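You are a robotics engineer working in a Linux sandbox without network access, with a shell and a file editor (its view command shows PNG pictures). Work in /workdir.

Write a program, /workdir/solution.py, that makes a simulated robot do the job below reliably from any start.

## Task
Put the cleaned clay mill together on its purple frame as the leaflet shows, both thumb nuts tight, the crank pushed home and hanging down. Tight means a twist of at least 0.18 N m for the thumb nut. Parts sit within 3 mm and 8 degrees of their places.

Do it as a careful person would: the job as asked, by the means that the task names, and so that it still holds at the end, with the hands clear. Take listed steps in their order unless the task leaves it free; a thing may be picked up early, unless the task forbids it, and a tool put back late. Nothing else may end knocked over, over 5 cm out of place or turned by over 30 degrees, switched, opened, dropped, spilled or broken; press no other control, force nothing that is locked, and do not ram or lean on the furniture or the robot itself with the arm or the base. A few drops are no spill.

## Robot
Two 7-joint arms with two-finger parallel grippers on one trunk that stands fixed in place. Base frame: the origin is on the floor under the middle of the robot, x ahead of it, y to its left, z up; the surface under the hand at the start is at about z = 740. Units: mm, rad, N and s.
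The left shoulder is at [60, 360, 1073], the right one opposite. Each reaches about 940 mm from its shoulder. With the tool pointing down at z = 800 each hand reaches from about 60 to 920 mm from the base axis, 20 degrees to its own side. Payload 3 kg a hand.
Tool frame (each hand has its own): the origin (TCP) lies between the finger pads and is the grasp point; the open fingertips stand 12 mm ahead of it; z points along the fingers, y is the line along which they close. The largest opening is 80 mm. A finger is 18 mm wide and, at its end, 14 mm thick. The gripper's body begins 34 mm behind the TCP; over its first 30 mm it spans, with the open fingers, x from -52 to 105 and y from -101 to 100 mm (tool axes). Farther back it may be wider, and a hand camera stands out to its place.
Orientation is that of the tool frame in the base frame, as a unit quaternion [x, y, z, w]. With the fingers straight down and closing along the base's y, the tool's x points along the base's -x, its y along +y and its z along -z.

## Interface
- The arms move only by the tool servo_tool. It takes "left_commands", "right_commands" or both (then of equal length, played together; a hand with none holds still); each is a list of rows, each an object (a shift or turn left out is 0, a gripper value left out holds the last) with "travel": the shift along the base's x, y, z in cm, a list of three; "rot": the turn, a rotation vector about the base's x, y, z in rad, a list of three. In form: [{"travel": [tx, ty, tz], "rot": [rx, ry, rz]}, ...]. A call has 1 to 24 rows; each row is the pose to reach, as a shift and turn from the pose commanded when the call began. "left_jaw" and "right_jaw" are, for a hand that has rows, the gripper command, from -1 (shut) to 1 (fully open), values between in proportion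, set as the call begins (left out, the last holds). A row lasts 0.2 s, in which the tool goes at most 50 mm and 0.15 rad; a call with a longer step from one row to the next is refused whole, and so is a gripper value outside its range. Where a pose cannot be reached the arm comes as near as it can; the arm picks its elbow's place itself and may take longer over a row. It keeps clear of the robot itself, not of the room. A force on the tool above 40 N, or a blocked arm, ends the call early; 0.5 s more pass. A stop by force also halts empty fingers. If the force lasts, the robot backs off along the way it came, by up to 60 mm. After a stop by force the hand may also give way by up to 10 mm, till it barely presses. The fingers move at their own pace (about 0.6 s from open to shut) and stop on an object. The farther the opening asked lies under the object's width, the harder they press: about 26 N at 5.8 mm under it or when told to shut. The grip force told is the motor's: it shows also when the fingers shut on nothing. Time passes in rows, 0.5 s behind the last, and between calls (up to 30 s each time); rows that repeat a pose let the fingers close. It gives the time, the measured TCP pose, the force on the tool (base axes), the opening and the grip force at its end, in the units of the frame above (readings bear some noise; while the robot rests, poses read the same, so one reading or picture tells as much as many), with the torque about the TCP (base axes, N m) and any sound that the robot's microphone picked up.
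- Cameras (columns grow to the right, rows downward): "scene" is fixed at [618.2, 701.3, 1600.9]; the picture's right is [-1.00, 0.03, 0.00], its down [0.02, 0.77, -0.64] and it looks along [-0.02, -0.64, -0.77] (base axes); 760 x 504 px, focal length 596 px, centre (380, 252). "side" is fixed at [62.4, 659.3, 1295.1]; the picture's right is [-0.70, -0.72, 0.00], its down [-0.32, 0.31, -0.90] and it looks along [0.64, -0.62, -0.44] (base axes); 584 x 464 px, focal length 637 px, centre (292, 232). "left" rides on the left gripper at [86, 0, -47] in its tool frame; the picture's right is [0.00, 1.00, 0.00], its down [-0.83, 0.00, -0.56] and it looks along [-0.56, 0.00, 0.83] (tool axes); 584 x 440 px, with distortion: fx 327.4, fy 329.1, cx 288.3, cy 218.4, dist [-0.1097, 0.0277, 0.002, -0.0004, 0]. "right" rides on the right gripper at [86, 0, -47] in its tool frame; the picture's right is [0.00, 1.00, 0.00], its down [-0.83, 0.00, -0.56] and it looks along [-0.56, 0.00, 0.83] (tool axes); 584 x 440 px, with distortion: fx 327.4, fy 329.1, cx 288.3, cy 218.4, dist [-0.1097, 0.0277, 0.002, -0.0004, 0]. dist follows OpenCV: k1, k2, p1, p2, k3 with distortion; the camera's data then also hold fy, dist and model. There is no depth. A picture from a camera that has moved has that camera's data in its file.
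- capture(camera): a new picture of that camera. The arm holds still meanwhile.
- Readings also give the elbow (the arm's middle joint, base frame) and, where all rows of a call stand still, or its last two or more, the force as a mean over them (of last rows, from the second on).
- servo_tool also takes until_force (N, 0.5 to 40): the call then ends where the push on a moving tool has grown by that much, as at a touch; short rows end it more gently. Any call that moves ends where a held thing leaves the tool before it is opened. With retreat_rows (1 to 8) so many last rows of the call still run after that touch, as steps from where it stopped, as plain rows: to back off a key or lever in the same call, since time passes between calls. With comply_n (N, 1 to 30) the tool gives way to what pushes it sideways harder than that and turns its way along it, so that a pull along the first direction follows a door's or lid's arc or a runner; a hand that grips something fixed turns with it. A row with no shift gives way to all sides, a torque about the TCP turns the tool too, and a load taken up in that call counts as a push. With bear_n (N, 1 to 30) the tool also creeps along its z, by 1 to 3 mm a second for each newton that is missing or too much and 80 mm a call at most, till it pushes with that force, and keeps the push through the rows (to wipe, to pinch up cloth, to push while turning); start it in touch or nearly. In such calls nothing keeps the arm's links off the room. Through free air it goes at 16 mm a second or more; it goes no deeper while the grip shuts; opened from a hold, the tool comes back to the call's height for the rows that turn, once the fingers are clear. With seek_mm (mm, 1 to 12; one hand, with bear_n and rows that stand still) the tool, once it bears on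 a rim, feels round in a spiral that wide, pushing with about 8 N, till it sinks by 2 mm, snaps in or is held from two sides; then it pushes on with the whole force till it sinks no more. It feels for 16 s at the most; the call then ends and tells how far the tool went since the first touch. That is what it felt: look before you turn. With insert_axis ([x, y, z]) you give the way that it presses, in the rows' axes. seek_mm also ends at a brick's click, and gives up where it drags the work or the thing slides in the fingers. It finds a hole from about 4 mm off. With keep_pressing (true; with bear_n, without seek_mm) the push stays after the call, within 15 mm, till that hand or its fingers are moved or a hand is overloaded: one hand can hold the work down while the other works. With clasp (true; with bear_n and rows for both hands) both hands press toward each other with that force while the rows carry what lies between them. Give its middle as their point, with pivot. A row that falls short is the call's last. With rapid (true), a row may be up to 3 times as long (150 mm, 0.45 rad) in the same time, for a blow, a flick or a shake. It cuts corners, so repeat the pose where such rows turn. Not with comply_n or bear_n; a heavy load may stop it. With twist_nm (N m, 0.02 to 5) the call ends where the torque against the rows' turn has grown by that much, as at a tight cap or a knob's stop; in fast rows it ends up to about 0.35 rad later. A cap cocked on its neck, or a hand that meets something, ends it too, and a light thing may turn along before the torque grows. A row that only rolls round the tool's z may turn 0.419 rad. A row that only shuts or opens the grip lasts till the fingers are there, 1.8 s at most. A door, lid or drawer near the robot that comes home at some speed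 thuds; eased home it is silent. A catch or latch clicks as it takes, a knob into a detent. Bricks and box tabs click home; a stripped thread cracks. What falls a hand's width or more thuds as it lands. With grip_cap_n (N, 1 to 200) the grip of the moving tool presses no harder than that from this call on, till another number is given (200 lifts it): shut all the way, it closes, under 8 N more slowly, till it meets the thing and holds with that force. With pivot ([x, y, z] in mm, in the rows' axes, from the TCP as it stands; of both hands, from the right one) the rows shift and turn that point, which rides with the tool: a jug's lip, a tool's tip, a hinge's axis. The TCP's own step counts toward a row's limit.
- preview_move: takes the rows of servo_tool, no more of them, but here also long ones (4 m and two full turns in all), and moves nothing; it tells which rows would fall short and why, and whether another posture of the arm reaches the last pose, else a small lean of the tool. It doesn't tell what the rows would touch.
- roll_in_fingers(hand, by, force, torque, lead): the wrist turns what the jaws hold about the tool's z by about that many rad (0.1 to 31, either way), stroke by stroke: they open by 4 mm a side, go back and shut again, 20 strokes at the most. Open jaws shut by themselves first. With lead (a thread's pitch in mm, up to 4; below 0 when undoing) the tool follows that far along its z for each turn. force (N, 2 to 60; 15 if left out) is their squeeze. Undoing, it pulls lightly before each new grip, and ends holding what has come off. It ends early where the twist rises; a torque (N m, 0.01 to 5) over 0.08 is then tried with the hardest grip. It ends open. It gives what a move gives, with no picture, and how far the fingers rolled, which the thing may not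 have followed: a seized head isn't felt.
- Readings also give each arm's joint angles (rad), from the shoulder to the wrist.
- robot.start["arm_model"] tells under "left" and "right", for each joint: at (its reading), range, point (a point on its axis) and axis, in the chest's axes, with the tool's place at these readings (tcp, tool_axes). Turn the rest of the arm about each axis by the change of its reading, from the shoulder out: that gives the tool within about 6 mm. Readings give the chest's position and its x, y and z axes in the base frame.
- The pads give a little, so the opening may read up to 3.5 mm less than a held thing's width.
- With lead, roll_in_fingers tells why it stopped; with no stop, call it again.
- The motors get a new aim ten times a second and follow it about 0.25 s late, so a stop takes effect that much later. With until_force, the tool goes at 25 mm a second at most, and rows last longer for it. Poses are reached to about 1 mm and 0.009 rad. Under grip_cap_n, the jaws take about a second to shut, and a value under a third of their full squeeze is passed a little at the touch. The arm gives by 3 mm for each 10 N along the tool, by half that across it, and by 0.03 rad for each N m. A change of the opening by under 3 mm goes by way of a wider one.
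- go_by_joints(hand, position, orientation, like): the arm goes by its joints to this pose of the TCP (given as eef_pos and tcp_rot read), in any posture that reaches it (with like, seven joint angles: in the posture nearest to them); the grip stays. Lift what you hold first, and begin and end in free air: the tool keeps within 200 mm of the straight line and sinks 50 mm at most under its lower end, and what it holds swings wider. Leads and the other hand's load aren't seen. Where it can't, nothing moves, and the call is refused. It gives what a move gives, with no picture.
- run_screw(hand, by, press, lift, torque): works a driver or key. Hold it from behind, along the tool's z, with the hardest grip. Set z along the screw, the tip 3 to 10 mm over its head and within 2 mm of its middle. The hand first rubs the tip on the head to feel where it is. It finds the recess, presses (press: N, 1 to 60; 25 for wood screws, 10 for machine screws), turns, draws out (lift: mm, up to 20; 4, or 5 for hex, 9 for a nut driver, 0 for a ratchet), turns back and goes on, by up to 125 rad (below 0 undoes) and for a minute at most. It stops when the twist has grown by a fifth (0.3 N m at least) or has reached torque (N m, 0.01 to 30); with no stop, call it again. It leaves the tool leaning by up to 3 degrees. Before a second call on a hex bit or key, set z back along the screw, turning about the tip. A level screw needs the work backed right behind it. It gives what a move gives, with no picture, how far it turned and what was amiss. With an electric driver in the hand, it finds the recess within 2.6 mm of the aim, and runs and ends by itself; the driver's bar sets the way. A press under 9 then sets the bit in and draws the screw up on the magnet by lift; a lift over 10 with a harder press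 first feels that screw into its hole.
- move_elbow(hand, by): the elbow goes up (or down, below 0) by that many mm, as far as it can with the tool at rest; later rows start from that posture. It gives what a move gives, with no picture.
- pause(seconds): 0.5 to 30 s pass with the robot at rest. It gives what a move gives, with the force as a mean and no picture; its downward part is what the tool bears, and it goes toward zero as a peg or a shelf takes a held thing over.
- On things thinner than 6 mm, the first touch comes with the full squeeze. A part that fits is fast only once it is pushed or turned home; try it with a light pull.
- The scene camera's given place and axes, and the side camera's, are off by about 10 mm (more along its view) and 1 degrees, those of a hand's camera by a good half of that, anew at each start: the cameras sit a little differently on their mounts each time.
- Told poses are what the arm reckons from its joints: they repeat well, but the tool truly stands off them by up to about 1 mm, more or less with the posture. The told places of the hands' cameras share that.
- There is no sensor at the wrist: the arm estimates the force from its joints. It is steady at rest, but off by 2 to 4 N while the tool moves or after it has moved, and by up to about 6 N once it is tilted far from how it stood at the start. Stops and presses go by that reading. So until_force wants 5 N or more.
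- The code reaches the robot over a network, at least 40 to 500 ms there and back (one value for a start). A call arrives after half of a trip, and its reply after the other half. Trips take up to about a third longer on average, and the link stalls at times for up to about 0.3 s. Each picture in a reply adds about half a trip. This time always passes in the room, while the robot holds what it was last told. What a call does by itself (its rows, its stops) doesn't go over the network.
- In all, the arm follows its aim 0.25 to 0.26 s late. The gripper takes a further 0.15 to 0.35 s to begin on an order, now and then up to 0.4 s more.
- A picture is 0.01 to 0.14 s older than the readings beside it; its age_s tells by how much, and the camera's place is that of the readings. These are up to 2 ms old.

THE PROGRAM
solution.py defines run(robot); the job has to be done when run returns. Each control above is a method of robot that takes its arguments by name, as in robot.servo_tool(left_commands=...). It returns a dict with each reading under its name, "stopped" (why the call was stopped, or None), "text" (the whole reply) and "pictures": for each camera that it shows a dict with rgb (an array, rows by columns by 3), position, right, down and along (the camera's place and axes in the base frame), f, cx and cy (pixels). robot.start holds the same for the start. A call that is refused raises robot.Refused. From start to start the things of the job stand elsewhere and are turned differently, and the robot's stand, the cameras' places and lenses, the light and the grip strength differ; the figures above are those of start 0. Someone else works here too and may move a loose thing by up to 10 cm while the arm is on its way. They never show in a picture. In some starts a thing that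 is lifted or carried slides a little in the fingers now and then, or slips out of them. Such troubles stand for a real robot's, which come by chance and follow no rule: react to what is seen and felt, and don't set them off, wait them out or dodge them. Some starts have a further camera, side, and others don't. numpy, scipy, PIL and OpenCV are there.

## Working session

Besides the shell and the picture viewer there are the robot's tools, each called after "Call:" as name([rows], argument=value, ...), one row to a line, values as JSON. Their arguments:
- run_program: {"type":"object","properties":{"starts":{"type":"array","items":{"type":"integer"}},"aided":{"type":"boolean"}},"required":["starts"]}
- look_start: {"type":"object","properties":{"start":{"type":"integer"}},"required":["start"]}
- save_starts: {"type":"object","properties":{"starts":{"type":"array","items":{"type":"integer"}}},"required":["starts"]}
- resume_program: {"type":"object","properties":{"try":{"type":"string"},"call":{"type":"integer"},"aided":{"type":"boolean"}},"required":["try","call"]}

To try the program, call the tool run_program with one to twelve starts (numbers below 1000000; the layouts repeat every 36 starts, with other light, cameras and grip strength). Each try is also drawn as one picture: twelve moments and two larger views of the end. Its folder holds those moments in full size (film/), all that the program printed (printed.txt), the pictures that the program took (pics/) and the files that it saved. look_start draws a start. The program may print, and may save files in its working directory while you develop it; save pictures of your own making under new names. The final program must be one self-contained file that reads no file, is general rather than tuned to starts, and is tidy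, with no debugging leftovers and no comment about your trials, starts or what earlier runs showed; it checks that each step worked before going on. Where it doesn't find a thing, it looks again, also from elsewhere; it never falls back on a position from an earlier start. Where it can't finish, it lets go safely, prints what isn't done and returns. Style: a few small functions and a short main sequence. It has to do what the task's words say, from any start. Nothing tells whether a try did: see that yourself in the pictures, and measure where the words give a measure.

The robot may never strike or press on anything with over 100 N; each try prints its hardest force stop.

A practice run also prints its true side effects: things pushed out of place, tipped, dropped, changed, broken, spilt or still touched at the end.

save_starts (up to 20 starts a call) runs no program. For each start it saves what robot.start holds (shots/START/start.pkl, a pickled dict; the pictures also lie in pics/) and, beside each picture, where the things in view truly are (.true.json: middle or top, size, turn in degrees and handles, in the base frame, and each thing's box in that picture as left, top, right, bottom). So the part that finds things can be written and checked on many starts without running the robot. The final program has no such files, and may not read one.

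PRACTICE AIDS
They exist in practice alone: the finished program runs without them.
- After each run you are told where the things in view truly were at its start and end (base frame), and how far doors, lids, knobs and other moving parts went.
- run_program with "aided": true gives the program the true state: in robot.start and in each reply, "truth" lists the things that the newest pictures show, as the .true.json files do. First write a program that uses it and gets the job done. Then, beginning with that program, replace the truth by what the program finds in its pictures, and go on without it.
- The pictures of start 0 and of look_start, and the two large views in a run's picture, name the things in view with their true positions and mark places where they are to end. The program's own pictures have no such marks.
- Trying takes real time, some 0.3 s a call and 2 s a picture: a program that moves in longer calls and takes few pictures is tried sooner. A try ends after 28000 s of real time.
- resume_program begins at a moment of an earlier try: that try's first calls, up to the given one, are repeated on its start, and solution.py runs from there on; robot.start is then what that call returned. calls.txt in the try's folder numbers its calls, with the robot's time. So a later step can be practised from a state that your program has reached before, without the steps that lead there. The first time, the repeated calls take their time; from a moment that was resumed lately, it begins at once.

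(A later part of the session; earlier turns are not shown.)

```bash
cd /workdir && cat src/d_arm.py src/e_workplace.py
```

```text
# ---------------------------------------------------------------- the arms

DOWN = turn(Y, 180)
ROW_TIME = 0.2
PAD = 3.6
HAND = [([box(17, 94, (-102, -34)), box(17, 101, (-96, -42)), box(22, 60, (-102, -55)), box(31, 31, (-108, -85)),
          box(5, (-103, -45), (-125, -85)), box((-52, -20), 17, (-81, -44))], np.eye(4)),
        ([box(12, (-5, 18), (-28, -3)), box(6, (18, 75), (-22, -2))], CAMERA_IN_TOOL),
        ([box((0, 90), 29, (-130, -100))], turn(Z, 45)),
        *(([box(41, 17, (-150, -104)), box(17, 41, (-150, -104))], turn(Z, angle)) for angle in (0, 45))]


class Trouble(Exception):
    """A step did not work."""


def hand_pose(point, yaw=0.0, pitch=0.0, roll=0.0):
    """Fingers down, the camera looking towards yaw; pitch swings the fingers that way, roll to its left."""
    return shift(*point) @ turn(Z, yaw) @ turn(X, roll) @ turn(Y, -pitch) @ DOWN


def looking(point, distance, yaw, dip):
    """The tool pose whose camera looks at the point from that far, dip degrees below level."""
    eye = hand_pose((0, 0, 0), yaw, 55.8 - dip) @ CAMERA_IN_TOOL
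    eye[:3, 3] = point - distance * eye[:3, 2]
    return eye @ inverse(CAMERA_IN_TOOL)


class Arm:
    """One arm with its hand and camera. readings is shared by both arms.

    aim is the pose last commanded, frame the mill's pose as this arm has it, held the pose of the part in the tool's axes.
    """

    def __init__(self, robot, name, readings):
        self.robot, self.name, self.readings = robot, name, readings
        self.inward = 1 if name == "right" else -1
        self.model = {key: np.array(value) for key, value in readings["arm_model"][name].items()}
        self.chest = shift(*readings["chest position"])
        self.chest[:3, :3] = np.transpose(readings["chest axes"])
        self.mount, self.bias, self.offsets = np.eye(4), np.zeros(3), []
        self.aim = self.tool
        self.frame = None
        self.part = self.grip = self.held = None

    @property
    def tool(self):
        pose = shift(*self.readings[self.name + "_eef_pos"])
        pose[:3, :3] = Rotation.from_quat(self.readings[self.name + "_tcp_rot"]).as_matrix()
        return pose

    @property
    def opening(self):
        return self.readings[self.name + "_opening"]

    @property
    def torque(self):
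        """About the vertical."""
        return self.readings[self.name + "_wrist_torque"][2]

    @property
    def empty(self):
        return self.opening < 1.2

    @property
    def loads(self):
        return [(self.part.kind.shape, self.held)] if self.part else []

    def skin(self, tool, opening=None):
        """Points on the hand and wrist at a tool pose."""
        wrist = Shape(fingers(opening or self.opening), [(-150 * Z, -250 * Z, 52)])
        return apply(tool, np.vstack([wrist.skin] + [apply(pose, Shape(boxes, pitch=99).skin) for boxes, pose in HAND]))

    def look(self):
        view = View(self, self.robot.capture(camera=self.name)["pictures"][self.name])
        self.offsets.append(self.tool[:3, 3] - view.tool[:3, 3] + self.bias)
        return view

    def call(self, control, **options):
        try:
            self.readings.update(control(**options))
        except self.robot.Refused as refusal:
            raise Trouble(f"the {self.name} arm refused to move: {refusal}") from None
        self.aim = self.tool
        return self.readings

    def servo(self, poses, opening=None, **options):
        """Plays one call's worth of poses; returns why it ended early, or None."""
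        options[self.name + "_commands"] = [{"travel": (travel / 10).tolist(), "rot": rot.tolist()}
                                            for travel, rot in (gap(self.aim, pose) for pose in poses)]
        if opening is not None:
            options[self.name + "_jaw"] = float(np.clip(opening / 40 - 1, -1, 1))
        reply = self.call(self.robot.servo_tool, **options)
        short = "out of reach" in reply["text"] or self.distance(poses[-1]) > 9
        stopped = reply["stopped"] or ("out of reach" if short else None)
        self.aim = self.tool if stopped else poses[-1]
        return stopped

    def roll(self, **options):
        """Turns what the fingers hold, stroke by stroke; returns why that ended, or None."""
        return self.call(self.robot.roll_in_fingers, hand=self.name, **options)["stopped"]

    def raise_elbow(self):
        """Brings the elbow back up where it has sagged to a side."""
        if abs(self.readings[self.name + "_joint angles"][2]) > 0.4:
            with suppress(Trouble):
                self.call(self.robot.move_elbow, hand=self.name, by=100)

    def unwind(self, goal):
        """Goes to a pose by the joints, into the arm's usual posture."""
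        self.call(self.robot.go_by_joints, hand=self.name, position=goal[:3, 3].tolist(),
                  orientation=Rotation.from_matrix(goal[:3, :3]).as_quat().tolist(), like=self.postures([goal])[0][0].tolist())

    def set_jaws(self, opening, **options):
        self.servo([self.aim] * 5, opening, **options)

    def distance(self, pose):
        return np.linalg.norm(pose[:3, 3] - self.tool[:3, 3])

    def heading(self, pose):
        """Splits an orientation into a yaw, within what the wrist can turn, and a lean."""
        sideways = np.cross(-Z, pose[:3, 2])
        lean = unit(sideways) * np.arctan2(np.linalg.norm(sideways), -pose[2, 2])
        ahead = twist([0, 0, 0, *-lean])[:3, :3] @ -pose[:3, 0]
        middle = 70 * self.inward
        return (np.degrees(np.arctan2(ahead[1], ahead[0])) - middle + 180) % 360 - 180 + middle, lean

    def line(self, start, end, speed=200.0):
        """Poses, a row apart, along the straight way between two poses."""
        (yaw0, lean0), (yaw1, lean1) = self.heading(start), self.heading(end)
        travel = end[:3, 3] - start[:3, 3]
        swing = np.radians(abs(yaw1 - yaw0)) + np.linalg.norm(lean1 - lean0)
        count = int(max(np.linalg.norm(travel) / (speed * ROW_TIME), swing / 0.13)) + 1
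        return [twist([*(start[:3, 3] + t * travel), *(lean0 + t * (lean1 - lean0))])
                @ turn(Z, yaw0 + t * (yaw1 - yaw0)) @ DOWN for t in np.arange(1, count + 1) / count]

    def follow(self, path, **options):
        """Moves through the poses; returns why it was stopped, or None."""
        for first in range(0, len(path), 23):
            poses = path[first:first + 23]
            stopped = self.servo(poses + poses[-1:], **options)
            if stopped:
                return stopped
        return None

    def move(self, *goals, speed=200.0, opening=None):
        """Moves straight from goal to goal through free air, where the readings also correct the aim."""
        path = [pose for start, end in zip((self.aim, *goals), goals) for pose in self.line(start, end, speed)]
        stopped = self.follow(path, opening=opening)
        self.aim = between(self.aim, self.tool, 0.25 if self.distance(self.aim) < 2.5 else 1)
        return stopped

    def feel(self, goal, force=8.0, speed=25.0):
        """Moves gently till the goal, or till a touch that a second try bears out; returns how much of the way is left."""
        if self.follow(self.line(self.aim, goal, speed), until_force=force) and self.distance(goal) > 2:
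            self.follow(self.line(self.aim, goal, 12), until_force=force + 2)
        return self.distance(goal)

    def joints_at(self, angles):
        """For many postures at once: the tool poses, and a point on and the direction of each joint's axis."""
        chain = np.tile(self.chest, (len(angles), 1, 1))
        points, axes = [], []
        for point, axis, change in zip(self.model["point"], unit(self.model["axis"]), (angles - self.model["at"]).T):
            points.append(chain[:, :3, :3] @ point + chain[:, :3, 3])
            axes.append(chain[:, :3, :3] @ axis)
            link = np.tile(np.eye(4), (len(angles), 1, 1))
            link[:, :3, :3] = Rotation.from_rotvec(np.outer(change, axis)).as_matrix()
            link[:, :3, 3] = point - link[:, :3, :3] @ point
            chain = chain @ link
        tool = shift(*self.model["tcp"])
        tool[:3, :3] = self.model["tool_axes"].T
        return chain @ tool, np.stack(points, 1), np.stack(axes, 1)

    def postures(self, goals):
        """Joint angles for many tool poses, and how far (rad) each stays from a limit; below zero if out of reach."""
        goals = np.asarray(goals)
        low, high = self.model["range"].T.copy()
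        low[3:6], high[4] = (0.55, -1.7, -0.45), 1.7
        home = self.model["at"]
        angles = np.tile(home, (len(goals), 1))
        angles[:, 6] += np.radians([self.heading(goal)[0] for goal in goals]) * np.sign(self.model["axis"][6, 2])
        for _ in range(18):
            tools, points, axes = self.joints_at(angles)
            errors = np.c_[(goals[:, :3, 3] - tools[:, :3, 3]) / 400,
                           Rotation.from_matrix(goals[:, :3, :3] @ tools[:, :3, :3].swapaxes(1, 2)).as_rotvec()]
            slopes = np.dstack([np.cross(axes, tools[:, None, :3, 3] - points) / 400, axes])
            steps = slopes @ np.linalg.solve(slopes.swapaxes(1, 2) @ slopes + 3e-4 * np.eye(6), errors[..., None])
            steps = steps[..., 0] / np.maximum(abs(steps).max(1) / 0.35, 1)
            angles = np.clip(angles + steps, low, high)
        spare = np.minimum(angles - low, high - angles).min(1)
        return angles, np.where(abs(errors).max(1) < 0.003, spare, -1)

    def room(self, poses, openings, cloud, loads=()):
        """For each tool pose: the arm's distance from a cloud of points, and from its joints' limits.

        Both are below zero where the pose is out of reach, the first also where the hand would be in the table.
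        """
        angles, spare = self.postures(poses)
        _, joints, axes = self.joints_at(angles)
        room, openings = np.full(len(poses), -30.0), np.broadcast_to(openings, len(poses))
        for i in np.flatnonzero(spare >= 0):
            pieces = [(fingers(openings[i]), np.eye(4), 0), *((boxes, pose, 1.5) for boxes, pose in HAND),
                      *((shape.bounds, pose, 0) for shape, pose in loads)]
            if min(lowest(boxes, poses[i] @ pose) - 2 * margin for boxes, pose, margin in pieces[:4]) < TABLE:
                continue
            points = apply(inverse(poses[i]), cloud)
            near = points[(abs(points + 55 * Z) < (140, 130, 110)).all(1)]
            elbow, wrist, across = joints[i, 3], joints[i, 5], axes[i, 5]
            forearm = [wrist + 28 * across, wrist - 75 * across, (wrist + elbow) / 2 - 20 * across, elbow]
            links = [(*apply(poses[i], [-160 * Z, -235 * Z]), 52), *zip(forearm, forearm[1:], (63, 63, 80))]
            tall = cloud[cloud[:, 2] > min(min(a[2], b[2]) - radius for a, b, radius in links) - 25]
            room[i] = min([distance_to_boxes(apply(inverse(pose), near), boxes).min(initial=25) - margin
                           for boxes, pose, margin in pieces]
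                          + [distance_to_line(tall, a, b).min(initial=200) - radius for a, b, radius in links])
        return room, spare


# ---------------------------------------------------------------- what is where

# A lie is a way of resting; it is searched for by a colour cue at some heights, and has to score the least.
Lie = namedtuple("Lie", "pose cue heights yaws least")
Kind = namedtuple("Kind", "name shape colour count symmetries lies")
FLIPS = [np.eye(4), turn(X, 180), turn(Y, 180), turn(Z, 180)]
HALF_TURN, FULL_TURN = range(-90, 90, 3), range(0, 360, 6)
KINDS = (
    Kind("tray", TRAY, "yellow", 1, FLIPS, [Lie(shift(z=9), "yellow", (9,), HALF_TURN, 0.5)]),
    Kind("cover", COVER, "purple", 2, FLIPS,
         [Lie(shift(z=5), "purple", (6,), HALF_TURN, 0.5), Lie(shift(z=11) @ turn(X, 90), "purple", (16,), HALF_TURN, 0.5)]),
    Kind("roller", ROLLER, "grey", 2, [turn(Y, angle) @ end for angle in range(0, 360, 2) for end in FLIPS[::3]],
         [Lie(shift(z=height), "grey", (height + 4,), HALF_TURN, 0.55) for height in (22.3, 12.4)]),
    Kind("crank", CRANK, "grey", 1, FLIPS[:1],
         [Lie(shift(z=8.8) @ turn(Y, angle), "grey", (10,), FULL_TURN, 0.55) for angle in (90, -90)]),
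    Kind("scraper", SCRAPER, "grey", 2, FLIPS,
         [Lie(shift(z=30.5), "bright line", (53,), range(-90, 90, 2), 0.45),
          Lie(shift(z=2) @ turn(Y, -90), "grey", (4,), HALF_TURN, 0.55)]),
    Kind("nut", NUT, "black", 2, [turn(Z, angle) for angle in range(0, 360, 2)],
         [*(Lie(shift(z=8) @ flip, "black", (10,), [0], 0.5) for flip in FLIPS[:2]),
          Lie(shift(z=13.3) @ turn(Y, -90), "black", (14,), range(0, 360, 20), 0.5)]))
# A seat's pose is in the frame's axes; the hand brings the part to within release mm of it.
Seat = namedtuple("Seat", "name pose release")
SEATS = [Seat("tray", shift(z=15), 0),
         Seat("roller", shift(13.5, 0, AXLE), 0.5), Seat("roller", shift(-13.5, 0, AXLE), 7),
         *(Seat("scraper", shift(x, 0, 82.6), 13) for x in (41.85, -41.85)),
         *(Seat("cover", shift(0, y, 110.6), 0) for y in (STUD_Y, -STUD_Y)),
         *(Seat("nut", shift(0, y, 123.6), 5.5) for y in (STUD_Y, -STUD_Y)),
         Seat("crank", shift(-13.5, -98.8, AXLE), 0)]
PARKED = {side: hand_pose((400, -470 * side, 1050), 40 * side) for side in (-1, 1)}
FINE = [(reach, None) for reach in (8, 5, 3, 2)]
COARSE = [(14, None), *FINE]
SNUG = (1, 1, 1, 0.7, 0.7, 0.7)


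class Part:
    """pose is None while the part is in a hand or lost; seen is where it last was."""

    def __init__(self, kind):
        self.kind, self.pose, self.seated = kind, None, False
        self.seen = np.array([650, 0, TABLE])

    def lose(self, near, why="is lost"):
        self.pose, self.seen = None, near[:3, 3]
        return Trouble(f"the {self.kind.name} {why}")


class Workplace:
    """The two arms and all that is known of the things round them."""

    def __init__(self, robot):
        readings = dict(robot.start)
        self.arms = [Arm(robot, name, readings) for name in ("left", "right")]
        self.first_views = [View(arm, readings["pictures"][arm.name]) for arm in self.arms]
        self.parts = [Part(kind) for kind in KINDS for _ in range(kind.count)]
        self.frame = shift(z=TABLE)
        self.fixed = []
        self.clutter = np.zeros((0, 3))

    def other(self, arm):
        return self.arms[arm is self.arms[0]]

    @property
    def holder(self):
        return next((arm for arm in self.arms if arm.part), None)

    def loose(self, *names):
        return [part for part in self.parts if part.kind.name in names and not part.seated]

    def things(self, but=None):
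        """(shape, pose) of everything known other than the frame, what is in a hand, and one part."""
        return self.fixed + [(part.kind.shape, part.pose) for part in self.parts
                             if part is not but and part.pose is not None]

    def screens(self, but=None):
        return [(FRAME, self.frame)] + [(shape, pose) for shape, pose in self.things(but) if shape is not REST]

    def cloud(self, but=None):
        return np.vstack([self.clutter] + [apply(pose, shape.skin)
                                           for shape, pose in [(FRAME_BULK, self.frame), *self.things(but)]])

    def routes(self, arm, goal):
        """Ways to a pose, as lists of corners, the low ones first. A load may also go round the mill instead of over it."""
        start, detours, routes = arm.aim, [[]], []
        for x, y in itertools.product((-135, 135), (-195, 195)) if arm.part else ():
            detours += [[(x, y, 0)], [(x, y, 0), (-x, y, 0)]]
        for height in [*np.arange(min(start[2, 3], goal[2, 3]), TABLE + 280, 35), TABLE + 300]:
            ends = [shift(z=max(height - end[2, 3], 0)) @ end for end in (start, goal)]
            for detour in detours:
                vias = [shift(*apply(self.frame, corner)[:2] - end[:2, 3]) @ end for corner, end in zip(detour, ends)]
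                routes.append([start, ends[0], *vias, ends[1], goal])
        return sorted(routes, key=lambda route: sum(np.linalg.norm((b - a)[:3, 3]) * ((a + b)[2, 3] / 2 - TABLE)
                                                    for a, b in zip(route, route[1:])))

    def travel(self, arm, goal, opening=None):
        """Takes a hand to a pose by the lowest way that clears everything. The other arm, if empty, makes way first."""
        other, cloud, ways = self.other(arm), self.cloud(), []
        if other.part:
            cloud = np.vstack([cloud, other.skin(other.tool), apply(other.tool @ other.held, other.part.kind.shape.skin)])
        elif goal is not PARKED[arm.inward]:
            self.park(other)
        if not arm.part:
            arm.raise_elbow()
        for corners in self.routes(arm, goal):
            path = [pose for a, b in zip(corners, corners[1:]) for pose in arm.line(a, b, 150)]
            room, _ = arm.room([arm.aim, *path], max(arm.opening, opening or 0), cloud, arm.loads)
            ways.append((room.min(), corners[1:]))
            if room.min() >= min(18, room[0], room[-1]) - 1.5 and np.median(room) >= min(18, max(room[0], room[-1]) - 6):
                ways = ways[-1:]
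                break
        stopped = arm.move(*max(ways, key=lambda way: way[0])[1], speed=130 if arm.part else 200, opening=opening)
        if stopped:
            raise Trouble(f"the {arm.name} arm was stopped on its way: {stopped}")

    def park(self, arm):
        if arm.distance(PARKED[arm.inward]) > 20:
            self.travel(arm, PARKED[arm.inward])

    def supported(self, shape, pose):
        """Whether a thing could lie like that: on the table or on a known thing, and neither in one nor in the clutter."""
        skin = apply(pose, shape.skin)
        gaps = {other: distance_to_boxes(apply(inverse(where), skin), other.bounds).min() for other, where in self.screens()}
        low = skin[:, 2].min() - TABLE
        return (min(low, gaps[FRAME], gaps[LEAFLET_BULK]) > -6 and min(low - 20, *gaps.values()) < 6
                and np.mean(cKDTree(self.clutter).query(skin)[0] < 12) < 0.4)

    def find(self, part, views, anyhow=False):
        """Looks for a part in some views: in its lies and, if need be, in its seats and anyhow round where it last was."""
        kind, screens, found = part.kind, self.screens(part), []
        for lie in kind.lies if anyhow else kind.lies[:1]:
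            for pose, score in search(views, kind.shape, lie.pose, lie.cue, lie.heights, lie.yaws, screens, 3):
                if score > lie.least:
                    pose, support = refine(views, kind.shape, pose, (5, 5, 0.05, 0.01, 0.01, 4), FINE[1:], screens)
                    found.append((support + (0.08 if lie is kind.lies[0] else 0.05), pose))
        if anyhow:
            for pose in rummage(views, kind.shape, kind.colour, part.seen, screens):
                found.append(refine(views, kind.shape, pose, (5, 5, 5, 8, 8, 8), FINE, screens)[::-1])
            for seat in [seat for seat in SEATS if seat.name == kind.name][-len(self.loose(kind.name)):]:
                found.append(refine(views, kind.shape, self.frame @ seat.pose, SNUG, FINE[1:], screens)[::-1])
        rating, pose = max(((support * filled(views, kind.shape, pose, kind.colour, screens), pose)
                            for support, pose in found if self.supported(kind.shape, pose)),
                           key=lambda one: one[0], default=(0, None))
        if rating > 0.3:
            part.pose = max((pose @ same for same in kind.symmetries), key=lambda one: one[2, :3] @ (0.2, 0.1, 1))
        return rating

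    def confirm(self, part, view, spread=(3, 3, 0.05, 0.01, 0.01, 2)):
        """Corrects a loose part's pose by a close view, if that shows it, and makes sure that it is still there."""
        shape, colour, screens = part.kind.shape, part.kind.colour, self.screens(part)
        if view.sees(apply(part.pose, shape.skin), screens).mean() > 0.15:
            part.pose, support = refine([view], shape, part.pose, spread, COARSE, screens)
            if support < 0.3 or filled([view], shape, part.pose, colour, screens, 1) < 0.6:
                raise part.lose(part.pose, "is no longer where it was")

    def look_at_mill(self, arm):
        """A view, corrected so that the frame is exactly where it shows."""
        view = arm.look()
        screens = self.things() + [(shape, one.tool @ pose) for one in self.arms for shape, pose in one.loads]
        shown, _ = refine([view], FRAME, arm.frame, (0.5, 0.5, 0.2, 0.03, 0.03, 0.3), FINE[1:], screens,
                          about=arm.frame @ shift(z=CHEEK_TOP))
        view.correction = self.frame @ inverse(shown)
        return view


def calibrate(arm, views, frame):
    """Finds how the hand camera sits on its mount and where this arm has the frame."""
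    arm.bias = np.median(arm.offsets, axis=0)
    told = {view: shift(*arm.bias) @ view.told for view in views}
    stages = [(CHEEKS, reach, "purple") for reach in (30, 15, 6)]
    stages += [(FRAME, reach, None) for reach in (5, 4, 3, 2, 2, 1.5)]
    x, support = fit(views, lambda x, view: inverse(told[view] @ twist(x[:6])) @ frame @ twist(x[6:]),
                     [6, 6, 6, 0.015, 0.015, 0.015, 20, 20, 0.2, 0.0005, 0.0005, 0.1], stages)
    if support < 0.45:
        raise Trouble("the frame does not show clearly")
    arm.mount, arm.frame = twist(x[:6]), frame @ twist(x[6:])
    return x, support


def look_from(arm, poses):
    views = []
    for pose in poses:
        if arm.move(pose):
            raise Trouble(f"the {arm.name} arm was stopped while looking round")
        views.append(arm.look())
    return views


def overview(arm):
    """Two poses, high above everything, from which an arm sees its half of the table."""
    return [looking((x, -y * arm.inward, TABLE + 350), 0, 0, dip) for x, y, dip in ((400, 220, 80), (560, 240, 68))]


def survey(place):
    """Finds the frame, calibrates the hand cameras on it, and finds the leaflet, the parts and the clutter."""
    views = list(place.first_views)
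    for arm in place.arms:
        views += look_from(arm, [*overview(arm), PARKED[arm.inward]])
    (frame, _), = search(views, CHEEKS, np.eye(4), "purple", (15, 55, 95), range(-90, 90, 5))
    wide = list(views)
    for arm in place.arms:
        close = look_from(arm, [looking(apply(frame, 85 * Z), distance, yaw * arm.inward, dip)
                                for yaw, dip, distance in ((10, 55, 225), (90, 50, 245), (160, 80, 230))])
        calibrate(arm, close, frame)
        views += close + look_from(arm, [looking((760, -330 * arm.inward, TABLE + 330), 0, 90 * arm.inward, 88),
                                         PARKED[arm.inward]])
    place.frame = place.arms[1].frame
    (leaflet, _), = search(wide, LEAFLET, LEAFLET_LEAN, "not wood", (0,), range(-20, 21, 4), place.screens())
    leaflet, _ = refine(wide, LEAFLET, leaflet, (30, 30, 1, 0.01, 0.1, 6), [(20, "not wood"), *FINE], place.screens())
    place.fixed = [(LEAFLET_BULK, leaflet)]
    for part in place.parts:
        place.find(part, views)
    drying = [part.pose for part in place.loose("roller", "scraper") if part.pose is not None]
    if drying:
        along_rest = drying[-1][:3, 1]
        yaw = np.degrees(np.arctan2(-along_rest[0], along_rest[1]))
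        place.fixed.append((REST, shift(*np.mean(drying, axis=0)[:2, 3], TABLE) @ turn(Z, yaw)))
    place.clutter = clutter(views, [(FRAME_BULK, place.frame), *place.things()])


def look_round(place, point):
    """Views of a place on the table from several sides, taken high above it by the nearer arm."""
    arm, views = place.arms[int(point[1] < 0)], []
    for yaw in (-45, 15, 80, 145):
        stands = [looking((*point[:2], TABLE + 30), 300 / np.sin(np.radians(dip)), yaw * arm.inward, dip)
                  for dip in (58, 48, 70, 82)]
        room, spare = arm.room(stands, 80, place.cloud())
        for i in np.flatnonzero((room > 20) & (spare > 0.15))[:1]:
            place.travel(arm, stands[i], 80)
            views.append(arm.look())
    return views


def locate(place, part):
    """Looks for a lost part: round where it was last seen, then all over the table."""
    views = look_round(place, part.seen)
    if len(views) > 1:
        place.find(part, views, anyhow=True)
    if part.pose is not None:
        return
    for arm, index in itertools.product(place.arms, (0, 1)):
        place.travel(arm, overview(arm)[index], 80)
        views.append(arm.look())
    place.find(part, views, anyhow=True)
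    if part.pose is None:
        raise part.lose(place.frame, "is nowhere to be seen")
```

```bash
cd /workdir && cat src/f_grips.py src/g_handling.py
```

```text
# ---------------------------------------------------------------- choosing grips

HOVER = 55.0
IMPOSSIBLE = 50.0


class Grip:
    """A tool pose on a part, with the pads at a point or slid ahead of it.

    Fingers that come down askew turn the part as they shut: pose is the grip before that, hold after.
    A leaning hand dips no deeper than an upright one, unless it has to hold a round part by its middle.
    """

    def __init__(self, point, width, yaw, numbers, limits, axes=np.eye(4), centred=False):
        self.remake = lambda change: Grip(point, width, yaw, np.clip(numbers + change, *limits), limits, axes, centred)
        pitch, roll, slide, skew = numbers
        sin, cos = (wave(np.radians(np.abs([pitch, roll, skew]))) for wave in (np.sin, np.cos))
        self.width, self.opening = width, (width + 11 + 3 * sin[2]) / cos[2]
        lift = 0 if centred else 9 * sin[0] + (self.opening / 2 + 14.5) * sin[1] - 8.4 * (1 - cos[0] * cos[1])
        hand = hand_pose((slide, 0, lift), 0, pitch, roll) @ shift(z=-PAD)
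        self.pose, self.hold = (axes @ shift(*point) @ turn(Z, yaw + more) @ hand for more in (skew, 0))
        self.cost = np.abs(numbers) @ (1 / 40, 1 / 30, 1 / 60, 1 / 9)


def grips(point, width, yaws, pitches=(0,), rolls=(0,), slides=(0,), skews=(0,), **manner):
    table = np.array(list(itertools.product(pitches, rolls, slides, skews)))
    return [Grip(point, width, yaw, row, (table.min(0), table.max(0)), **manner) for yaw in yaws for row in table]


# fitting: grips to put a part in with. fetching: grips that only move it. laid: how to set it down for a fitting grip.
# turns: its ways of sitting, with their costs. It goes in against the way out, starting entry mm off its seat.
Method = namedtuple("Method", "fitting fetching laid turns out entry")
ALONG, ACROSS, ANY_WAY = (90, -90), (0, 180), range(0, 360, 30)
LEANS = (0, 7, -7, 15, -15, -25, -35, -48)
SKEWS = (-50, -36, -20, 20, 36, 50)
EITHER_END = [(turn(Z, yaw), 0) for yaw in ACROSS]
X_UP, X_DOWN, Y_UP, Z_DOWN = turn(Y, 90), turn(Y, -90), turn(X, -90), turn(Y, 180)
CRANK_SIDES = ((-1, X_DOWN), (1, X_UP))
METHODS = {
    "tray": Method(
        grips((0, 0, 8), 58, ALONG, (-26,), slides=(-16,)),
        grips((0, 0, 3), 58, ALONG, LEANS, slides=(0, -55, 55)) + grips((0, 0, 8), 58, ALONG, (-26,), slides=(-12, -20))
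        + [grip for end in (-71, 71) for grip in grips((0, end, 2), 2.5, ACROSS, LEANS, (0, -15, 15), (0, -13, 13))],
        [shift(z=9)], EITHER_END, Z, 40),
    "roller": Method(
        grips((0, 0, 0), 25, ALONG, rolls=(0, -5, 5, -10, 10, -15, 15), slides=(-4,), centred=True),
        grips((0, 0, 0), 25, ALONG, (0, -15), (0, -15, 15, -35, 35), (0, -15, 15, -30, 30), centred=True),
        [shift(z=12.4) @ turn(Y, roll) for roll in (0, -15, 15, -35, 35)],
        [(turn(Y, roll) @ end, abs(roll) / 80) for roll in range(-65, 66, 5) for end, _ in EITHER_END], Z, 24),
    "scraper": Method(
        grips((0, 0, 14), 4, ALONG, (0, -15, -30), slides=(0, -15, 15)),
        grips((0, 0, 7.4), 45, ALONG, (0, -15, -30), slides=(-72, -45, -20, 20, 45, 72), axes=X_UP)
        + grips((0, 0, 17), 4, ALONG, (0, -20, 20), slides=(-60, -45, 45, 60)),
        [], EITHER_END, Z, 48),
    "cover": Method(
        grips((0, 0, 5.2), 22, ACROSS, LEANS[:7], slides=(0, -20, 20)),
        grips((0, 0, 5.2), 22, ACROSS, LEANS, (0, -4, 4), (0, -25, 25, -46, 46))
        + [grip for axes, _ in EITHER_END for yaw, slide in ((0, 11), (180, -11))
           for grip in grips((34, 0, 5.2), 22, (yaw,), (0, -12, 12, -22, 22), (0,), (slide,), SKEWS, axes=axes)]
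        + grips((0, 0, 2), 10, ACROSS, LEANS, slides=(-40, 40), axes=Y_UP),
        [shift(z=5)], EITHER_END, Z, 22),
    "nut": Method(
        grips((0, 0, 3), 27, ANY_WAY),
        grips((0, 0, 2.5), 27, range(0, 360, 15), LEANS, (0, -8, 8)) + grips((0, 0, 2.5), 27, ANY_WAY, LEANS, axes=Z_DOWN)
        + grips((-2.5, 0, 0), 27, ACROSS, (0, -30, -62), axes=X_UP, centred=True),
        [shift(z=8)], [(turn(Z, yaw), 0) for yaw in ANY_WAY], Z, 13),
    "crank": Method(
        [grip for side, axes in CRANK_SIDES for grip in grips((60 * side, -41, 1.5), 17, (90,), (20,), axes=axes)],
        [grip for side, axes in CRANK_SIDES for grip in grips((60 * side, -34, 1.5), 17, ALONG, LEANS, axes=axes)
         + grips((30 * side, -9.5, 3), 6.5, ACROSS, LEANS, axes=axes)],
        [shift(z=8.8) @ inverse(axes) for _, axes in CRANK_SIDES], [(axes, 0) for _, axes in CRANK_SIDES], -Y, 27)}


def strain(arm, tools, openings, cloud, ways_out=()):
    """How tight a fit each tool pose and the ways out of it are for the arm."""
    total = np.array([1e4 * (tool[2, 2] > 0.3) for tool in tools])
    openings = np.broadcast_to(openings, len(tools))
    for way_out in (lambda tool: tool, *ways_out):
        left = np.flatnonzero(total < IMPOSSIBLE + 20)
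        if len(left):
            room, spare = arm.room([way_out(tools[i]) for i in left], openings[left], cloud)
            tight = 3 * np.exp(-room / 4) + 3 * np.exp(-spare / 0.2) + IMPOSSIBLE * ((room < 0.2) | (spare < 0.01))
            total[left] = np.maximum(total[left], tight)
    return total


def cost_to_pick(arm, options, pose, cloud):
    ways_out = [lambda tool: tool @ shift(z=-20), lambda tool: tool @ shift(z=-HOVER), lambda tool: shift(z=30) @ tool]
    tools, openings, costs = zip(*((pose @ grip.pose, grip.opening, grip.cost) for grip in options))
    return strain(arm, tools, openings, cloud, ways_out) + costs


def best_grip(arm, options, pose, cloud):
    """The cheapest grip and its cost; where all are tight, small changes of the best ones are tried too."""
    options, costs, random = list(options), cost_to_pick(arm, options, pose, cloud), np.random.default_rng(0)
    for scale in (3, 3, 2, 2, 1, 1, 0.5):
        if 2.5 < costs.min() < 2000:
            options += [options[i].remake(scale * random.normal(0, (2, 1, 4, 3))) for i in np.repeat(costs.argsort()[:10], 6)]
            costs = np.r_[costs, cost_to_pick(arm, options[len(costs):], pose, cloud)]
    return options[costs.argmin()], costs.min()


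def best_turn(arm, hold, opening, seat, cloud):
    """The easiest of the ways in which a part, held like that, may sit in its seat, and its cost."""
    method = METHODS[seat.name]
    tools = [arm.frame @ shift(*seat.release * method.out) @ seat.pose @ turned @ hold for turned, _ in method.turns]
    way_out = shift(*arm.frame[:3, :3] @ method.out * (method.entry - seat.release))
    costs = strain(arm, tools, opening, cloud, [lambda tool: way_out @ tool]) + [cost for _, cost in method.turns]
    return seat.pose @ method.turns[costs.argmin()][0], costs.min()


def plan_fitting(place, parts, seat):
    """The part, arm and grip that fill a seat most easily, or None if no part can go straight in."""
    method, plans = METHODS[seat.name], []
    for part, arm in itertools.product(parts, place.arms):
        costs, cloud = cost_to_pick(arm, method.fitting, part.pose, place.cloud()), place.cloud(part)
        order = [(costs[i], method.fitting[i]) for i in costs.argsort() if costs[i] < IMPOSSIBLE]
        totals = ((cost + best_turn(arm, grip.hold, grip.width + 4, seat, cloud)[1], part, arm, grip)
                  for cost, grip in order)
        plans += itertools.islice((plan for plan in totals if plan[0] < IMPOSSIBLE), 4)
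    return min(plans, key=lambda plan: plan[0])[1:] if plans else None


def plan_fetching(place, parts):
    """The part, arm and grip with which one of the parts is most easily picked up at all, or None."""
    method = METHODS[parts[0].kind.name]
    *plan, cost = min(((part, arm, *best_grip(arm, method.fetching + method.fitting, part.pose, place.cloud()))
                       for part, arm in itertools.product(parts, place.arms)), key=lambda plan: plan[3])
    return plan if cost < IMPOSSIBLE else None


def plan_dragging(place, part):
    """The arm, the pose of its shut fingertips on top of a part, and the way that takes the part out of a tight spot."""
    skin, cloud = apply(part.pose, part.kind.shape.skin), place.cloud(part)
    others, top = cKDTree(cloud), skin[skin[:, 2] > skin[:, 2].max() - 1]
    least = min(others.query(skin)[0].min() - 1, 6)
    ways = [way for length in (50, 120) for way in circle(0, Z, length, 16)[0]
            if all(others.query(skin + step)[0].min() > least for step in along(0 * way, way, 12))]
    ways.sort(key=lambda way: min(cost_to_pick(arm, METHODS[part.kind.name].fetching[::3], shift(*way) @ part.pose,
                                               cloud).min() for arm in place.arms))
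    lengthwise = np.linalg.svd(top - top.mean(0))[2][0]
    lengthwise *= max(np.ptp(top @ lengthwise) / 2 - 14, 0)
    leans = list(itertools.product((-1, 0, 1), ANY_WAY, (0, -20, 20, -40), (0, -20, 20, -35, 35)))
    tools = [hand_pose(top.mean(0) + end * lengthwise, yaw, pitch, roll) @ shift(-9 * np.sign(pitch), 14 * np.sign(roll), -12)
             for end, yaw, pitch, roll in leans]
    for way in ways:
        moves = [lambda tool: tool @ shift(z=-HOVER), lambda tool: shift(*way / 2) @ tool, lambda tool: shift(*way) @ tool]
        costs = np.array([strain(arm, tools, 0, cloud + 3 * Z, moves) for arm in place.arms])
        costs += np.abs(leans) @ (0, 0, 1 / 40, 1 / 30)
        if costs.min() < IMPOSSIBLE:
            arm, tool = np.unravel_index(costs.argmin(), costs.shape)
            return place.arms[arm], tools[tool], way
    raise part.lose(part.pose, "lies where no hand can get at it")


# ---------------------------------------------------------------- taking and putting

# How far a part may be expected to sit off its grip without having slid: mm and degrees, in the tool's axes.
GIVE = {"roller": (1, 0.6, 0.4, 0.3, 0.2, 0.5), "scraper": (1, 0.6, 2, 0.5, 2, 0.5), "crank": (1, 0.6, 1, 1, 0.5, 0.7)}


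def close_on(arm, part, grip):
    """Goes in from the hovering pose and shuts the fingers on a part."""
    goal = part.pose @ grip.pose
    arm.move(goal @ shift(z=10 - HOVER))
    if arm.feel(goal) < 2.5:
        if lowest(fingers(grip.opening), goal) < TABLE + 1.3:
            arm.follow(arm.line(arm.aim, shift(z=-3) @ goal, 8), until_force=8)
            arm.follow([shift(z=0.7) @ arm.tool])
        arm.set_jaws(0)
    if arm.empty or abs(arm.opening - grip.width) > 5:
        arm.set_jaws(grip.opening)
        arm.move(goal @ shift(z=-HOVER), speed=80)
        raise part.lose(part.pose, "was not between the fingers")
    arm.part, arm.grip, arm.held, part.pose = part, grip, inverse(grip.hold), None


def take(place, part, arm, grip):
    """Picks a part up, after a last look at it."""
    place.travel(arm, part.pose @ grip.pose @ shift(z=-HOVER), grip.opening)
    place.confirm(part, arm.look())
    close_on(arm, part, grip)
    arm.move(shift(z=30) @ arm.aim, speed=40)
    see_load(place, arm, [arm.look()])


def drag(place, part):
    """Slides a part into the open, under the shut fingertips."""
    arm, touch, way = plan_dragging(place, part)
    place.travel(arm, touch @ shift(z=-HOVER), 0)
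    arm.feel(shift(z=-2) @ touch, speed=15)
    pressing = shift(z=-2) @ arm.tool
    arm.move(pressing, shift(*way) @ pressing, shift(*way) @ touch @ shift(z=-HOVER), speed=40)
    part.lose(arm.tool)


def see_load(place, arm, views):
    """Finds how the held part sits in the fingers, where it may have sunk or turned. The first view is the arm's own."""
    kind, tool, screens = arm.part.kind, views[0].tool, place.screens()
    if arm.empty:
        raise Trouble(f"the {kind.name} slipped out of the fingers")
    pads, give = tool @ shift(z=PAD), GIVE.get(kind.name, (1, 0.6, 2, 0.3, 0.3, 0.5))
    start = tool @ arm.held
    fits = [refine(views, kind.shape, tool @ inverse(arm.grip.hold), give, COARSE, screens, pads)]
    swivel = start[:3, 1] @ tool[:3, :3] if kind.name == "crank" else Y
    for sunk, angle in itertools.product((0, 6), (0, -8, 8, -20, 20)):
        guess = shift(z=-sunk) @ pivoted(start, turn(swivel, angle), pads)
        pose, support = refine(views, kind.shape, guess, (2, 0.6, 4, *(0.4 + 5 * abs(swivel))), COARSE, screens, pads)
        fits.append((pose, support - 0.17))
    arm.held = inverse(tool) @ max(fits, key=lambda one: one[1])[0]


def let_go(arm, pose, play=7):
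    """Opens the hand on a part that now has that pose, and draws back."""
    arm.set_jaws(max(arm.opening, arm.grip.width + play))
    arm.part.pose, arm.part = pose, None
    clear = arm.aim @ shift(z=-8)
    arm.move(clear, shift(z=45) @ clear, speed=60)


def free_spot(place, arm, lies):
    """A pose on the open table, in one of the lies and in reach of both hands, for the part that an arm holds."""
    cloud = place.cloud()
    needed = np.where(cloud[:, 2] > TABLE + 30, 130, np.linalg.norm(arm.part.kind.shape.skin, axis=1).max() + 30)
    spots = np.array(list(itertools.product(range(410, 640, 20), range(-240, 241, 20))))
    space = np.array([(np.linalg.norm(cloud[:, :2] - spot, axis=1) - needed).min() for spot in spots])
    spots = spots[np.argsort(np.linalg.norm(spots - (540, -80 * arm.inward), axis=1) / 10 - np.minimum(space, 10))[:3]]
    poses = [shift(*spot, TABLE) @ turn(Z, yaw) @ lie for spot in spots for yaw in ANY_WAY for lie in lies]
    tools = [pose @ inverse(arm.held) for pose in poses]
    turning = np.array([abs(arm.heading(tool)[0] - arm.heading(arm.aim)[0]) for tool in tools])
    costs = strain(arm, tools, arm.grip.opening, cloud) + turning / 200
    return poses[costs.argmin()] if costs.min(initial=IMPOSSIBLE) < IMPOSSIBLE else None


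def put_aside(place, arm):
    """Sets the held part down on the open table: ready for fitting if that can be, else as the hand has it."""
    as_held = shift(*-(arm.aim @ arm.held)[:3, 3]) @ arm.aim @ arm.held
    as_held = shift(z=2 - lowest(arm.part.kind.shape.bounds, as_held)) @ as_held
    for lies in (METHODS[arm.part.kind.name].laid, [as_held]):
        spot = free_spot(place, arm, lies)
        if spot is not None:
            place.travel(arm, shift(z=35) @ spot @ inverse(arm.held))
            arm.feel(spot @ inverse(arm.held), speed=18)
            return let_go(arm, spot, 10)
    raise Trouble(f"there is no room to set the {arm.part.kind.name} down")


def plan_handover(place, giver):
    """A pose low over the table for the held part and a fitting grip for the other hand there, or None."""
    taker, options = place.other(giver), METHODS[giver.part.kind.name].fitting
    hand = cKDTree(giver.skin(inverse(giver.held)))
    apart, grip = max(((hand.query(taker.skin(grip.pose, grip.opening))[0].min(), grip) for grip in options),
                      key=lambda one: min(one[0], 40) - 12 * one[1].cost)
    holds = ((giver, inverse(giver.held), giver.opening), (taker, grip.pose, grip.opening))
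    turns = np.array([twist([0, 0, 0, *rot]) for rot in Rotation.random(2000, random_state=0).as_rotvec()])
    askew = -sum((turns @ hold)[:, :3, 2] @ (0.3, arm.inward, -0.8) for arm, hold, _ in holds)
    poses, costs = zip(*((shift(x, y, TABLE + z) @ turns[i], askew[i] + (z - x) / 100) for i in askew.argsort()[:16]
                         for x in (470, 520) for y in (-50, 50) for z in (110, 170, 240)))
    strains = sum(strain(arm, np.array(poses) @ hold, opening, place.cloud() + 25 * Z,
                         [lambda tool: tool @ shift(z=-2 * HOVER)]) for arm, hold, opening in holds)
    best = np.argmin(strains + costs)
    return (poses[best], grip) if apart > 4 and strains[best] < IMPOSSIBLE else None


def hand_over(place, giver, meeting, grip):
    """Passes the held part to the other hand, which takes it from another side."""
    taker, part = place.other(giver), giver.part
    hover = meeting @ grip.pose @ shift(z=-HOVER)
    place.travel(giver, meeting @ inverse(giver.held))
    see_load(place, giver, [giver.look()])
    stopped = giver.move(meeting @ inverse(giver.held), speed=60)
    place.travel(taker, hover @ shift(z=-HOVER), grip.opening)
    if stopped or taker.feel(hover) > 3 or giver.empty:
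        raise Trouble(f"the hands could not meet to pass the {part.kind.name}")
    part.pose = giver.tool @ giver.held
    place.confirm(part, taker.look(), (3, 3, 3, 2, 2, 2))
    close_on(taker, part, grip)
    giver.set_jaws(giver.grip.opening)
    giver.part = None
    giver.move(giver.aim @ shift(z=-30), shift(y=-120 * giver.inward) @ giver.aim @ shift(z=-50), speed=100)
    see_load(place, taker, [taker.look()])


def get_hold(place, seat):
    """Gets a loose part into a hand in such a way that it can go into a seat. Returns the arm and how it will sit."""
    method = METHODS[seat.name]
    for _ in range(8):
        arm = place.holder
        if arm is None:
            parts = found(place, seat.name)
            plan = plan_fitting(place, parts, seat) or plan_fetching(place, parts)
            if plan:
                take(place, *plan)
            else:
                drag(place, parts[0])
            continue
        sitting, cost = best_turn(arm, inverse(arm.held), arm.grip.width + 2, seat, place.cloud())
        if arm.grip in method.fitting and cost < IMPOSSIBLE + 5:
            return arm, sitting
        handover = plan_handover(place, arm) if seat.name != "tray" and free_spot(place, arm, method.laid) is None else None
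        if handover:
            hand_over(place, arm, *handover)
        else:
            put_aside(place, arm)
    raise Trouble(f"the {seat.name} could not be taken in a fitting way")


def found(place, *names):
    """The parts of some kinds that lie about, after looking for those that are lost."""
    parts = [part for part in place.loose(*names) if all(part is not arm.part for arm in place.arms)]
    for part in parts:
        if part.pose is None:
            locate(place, part)
    return parts
```

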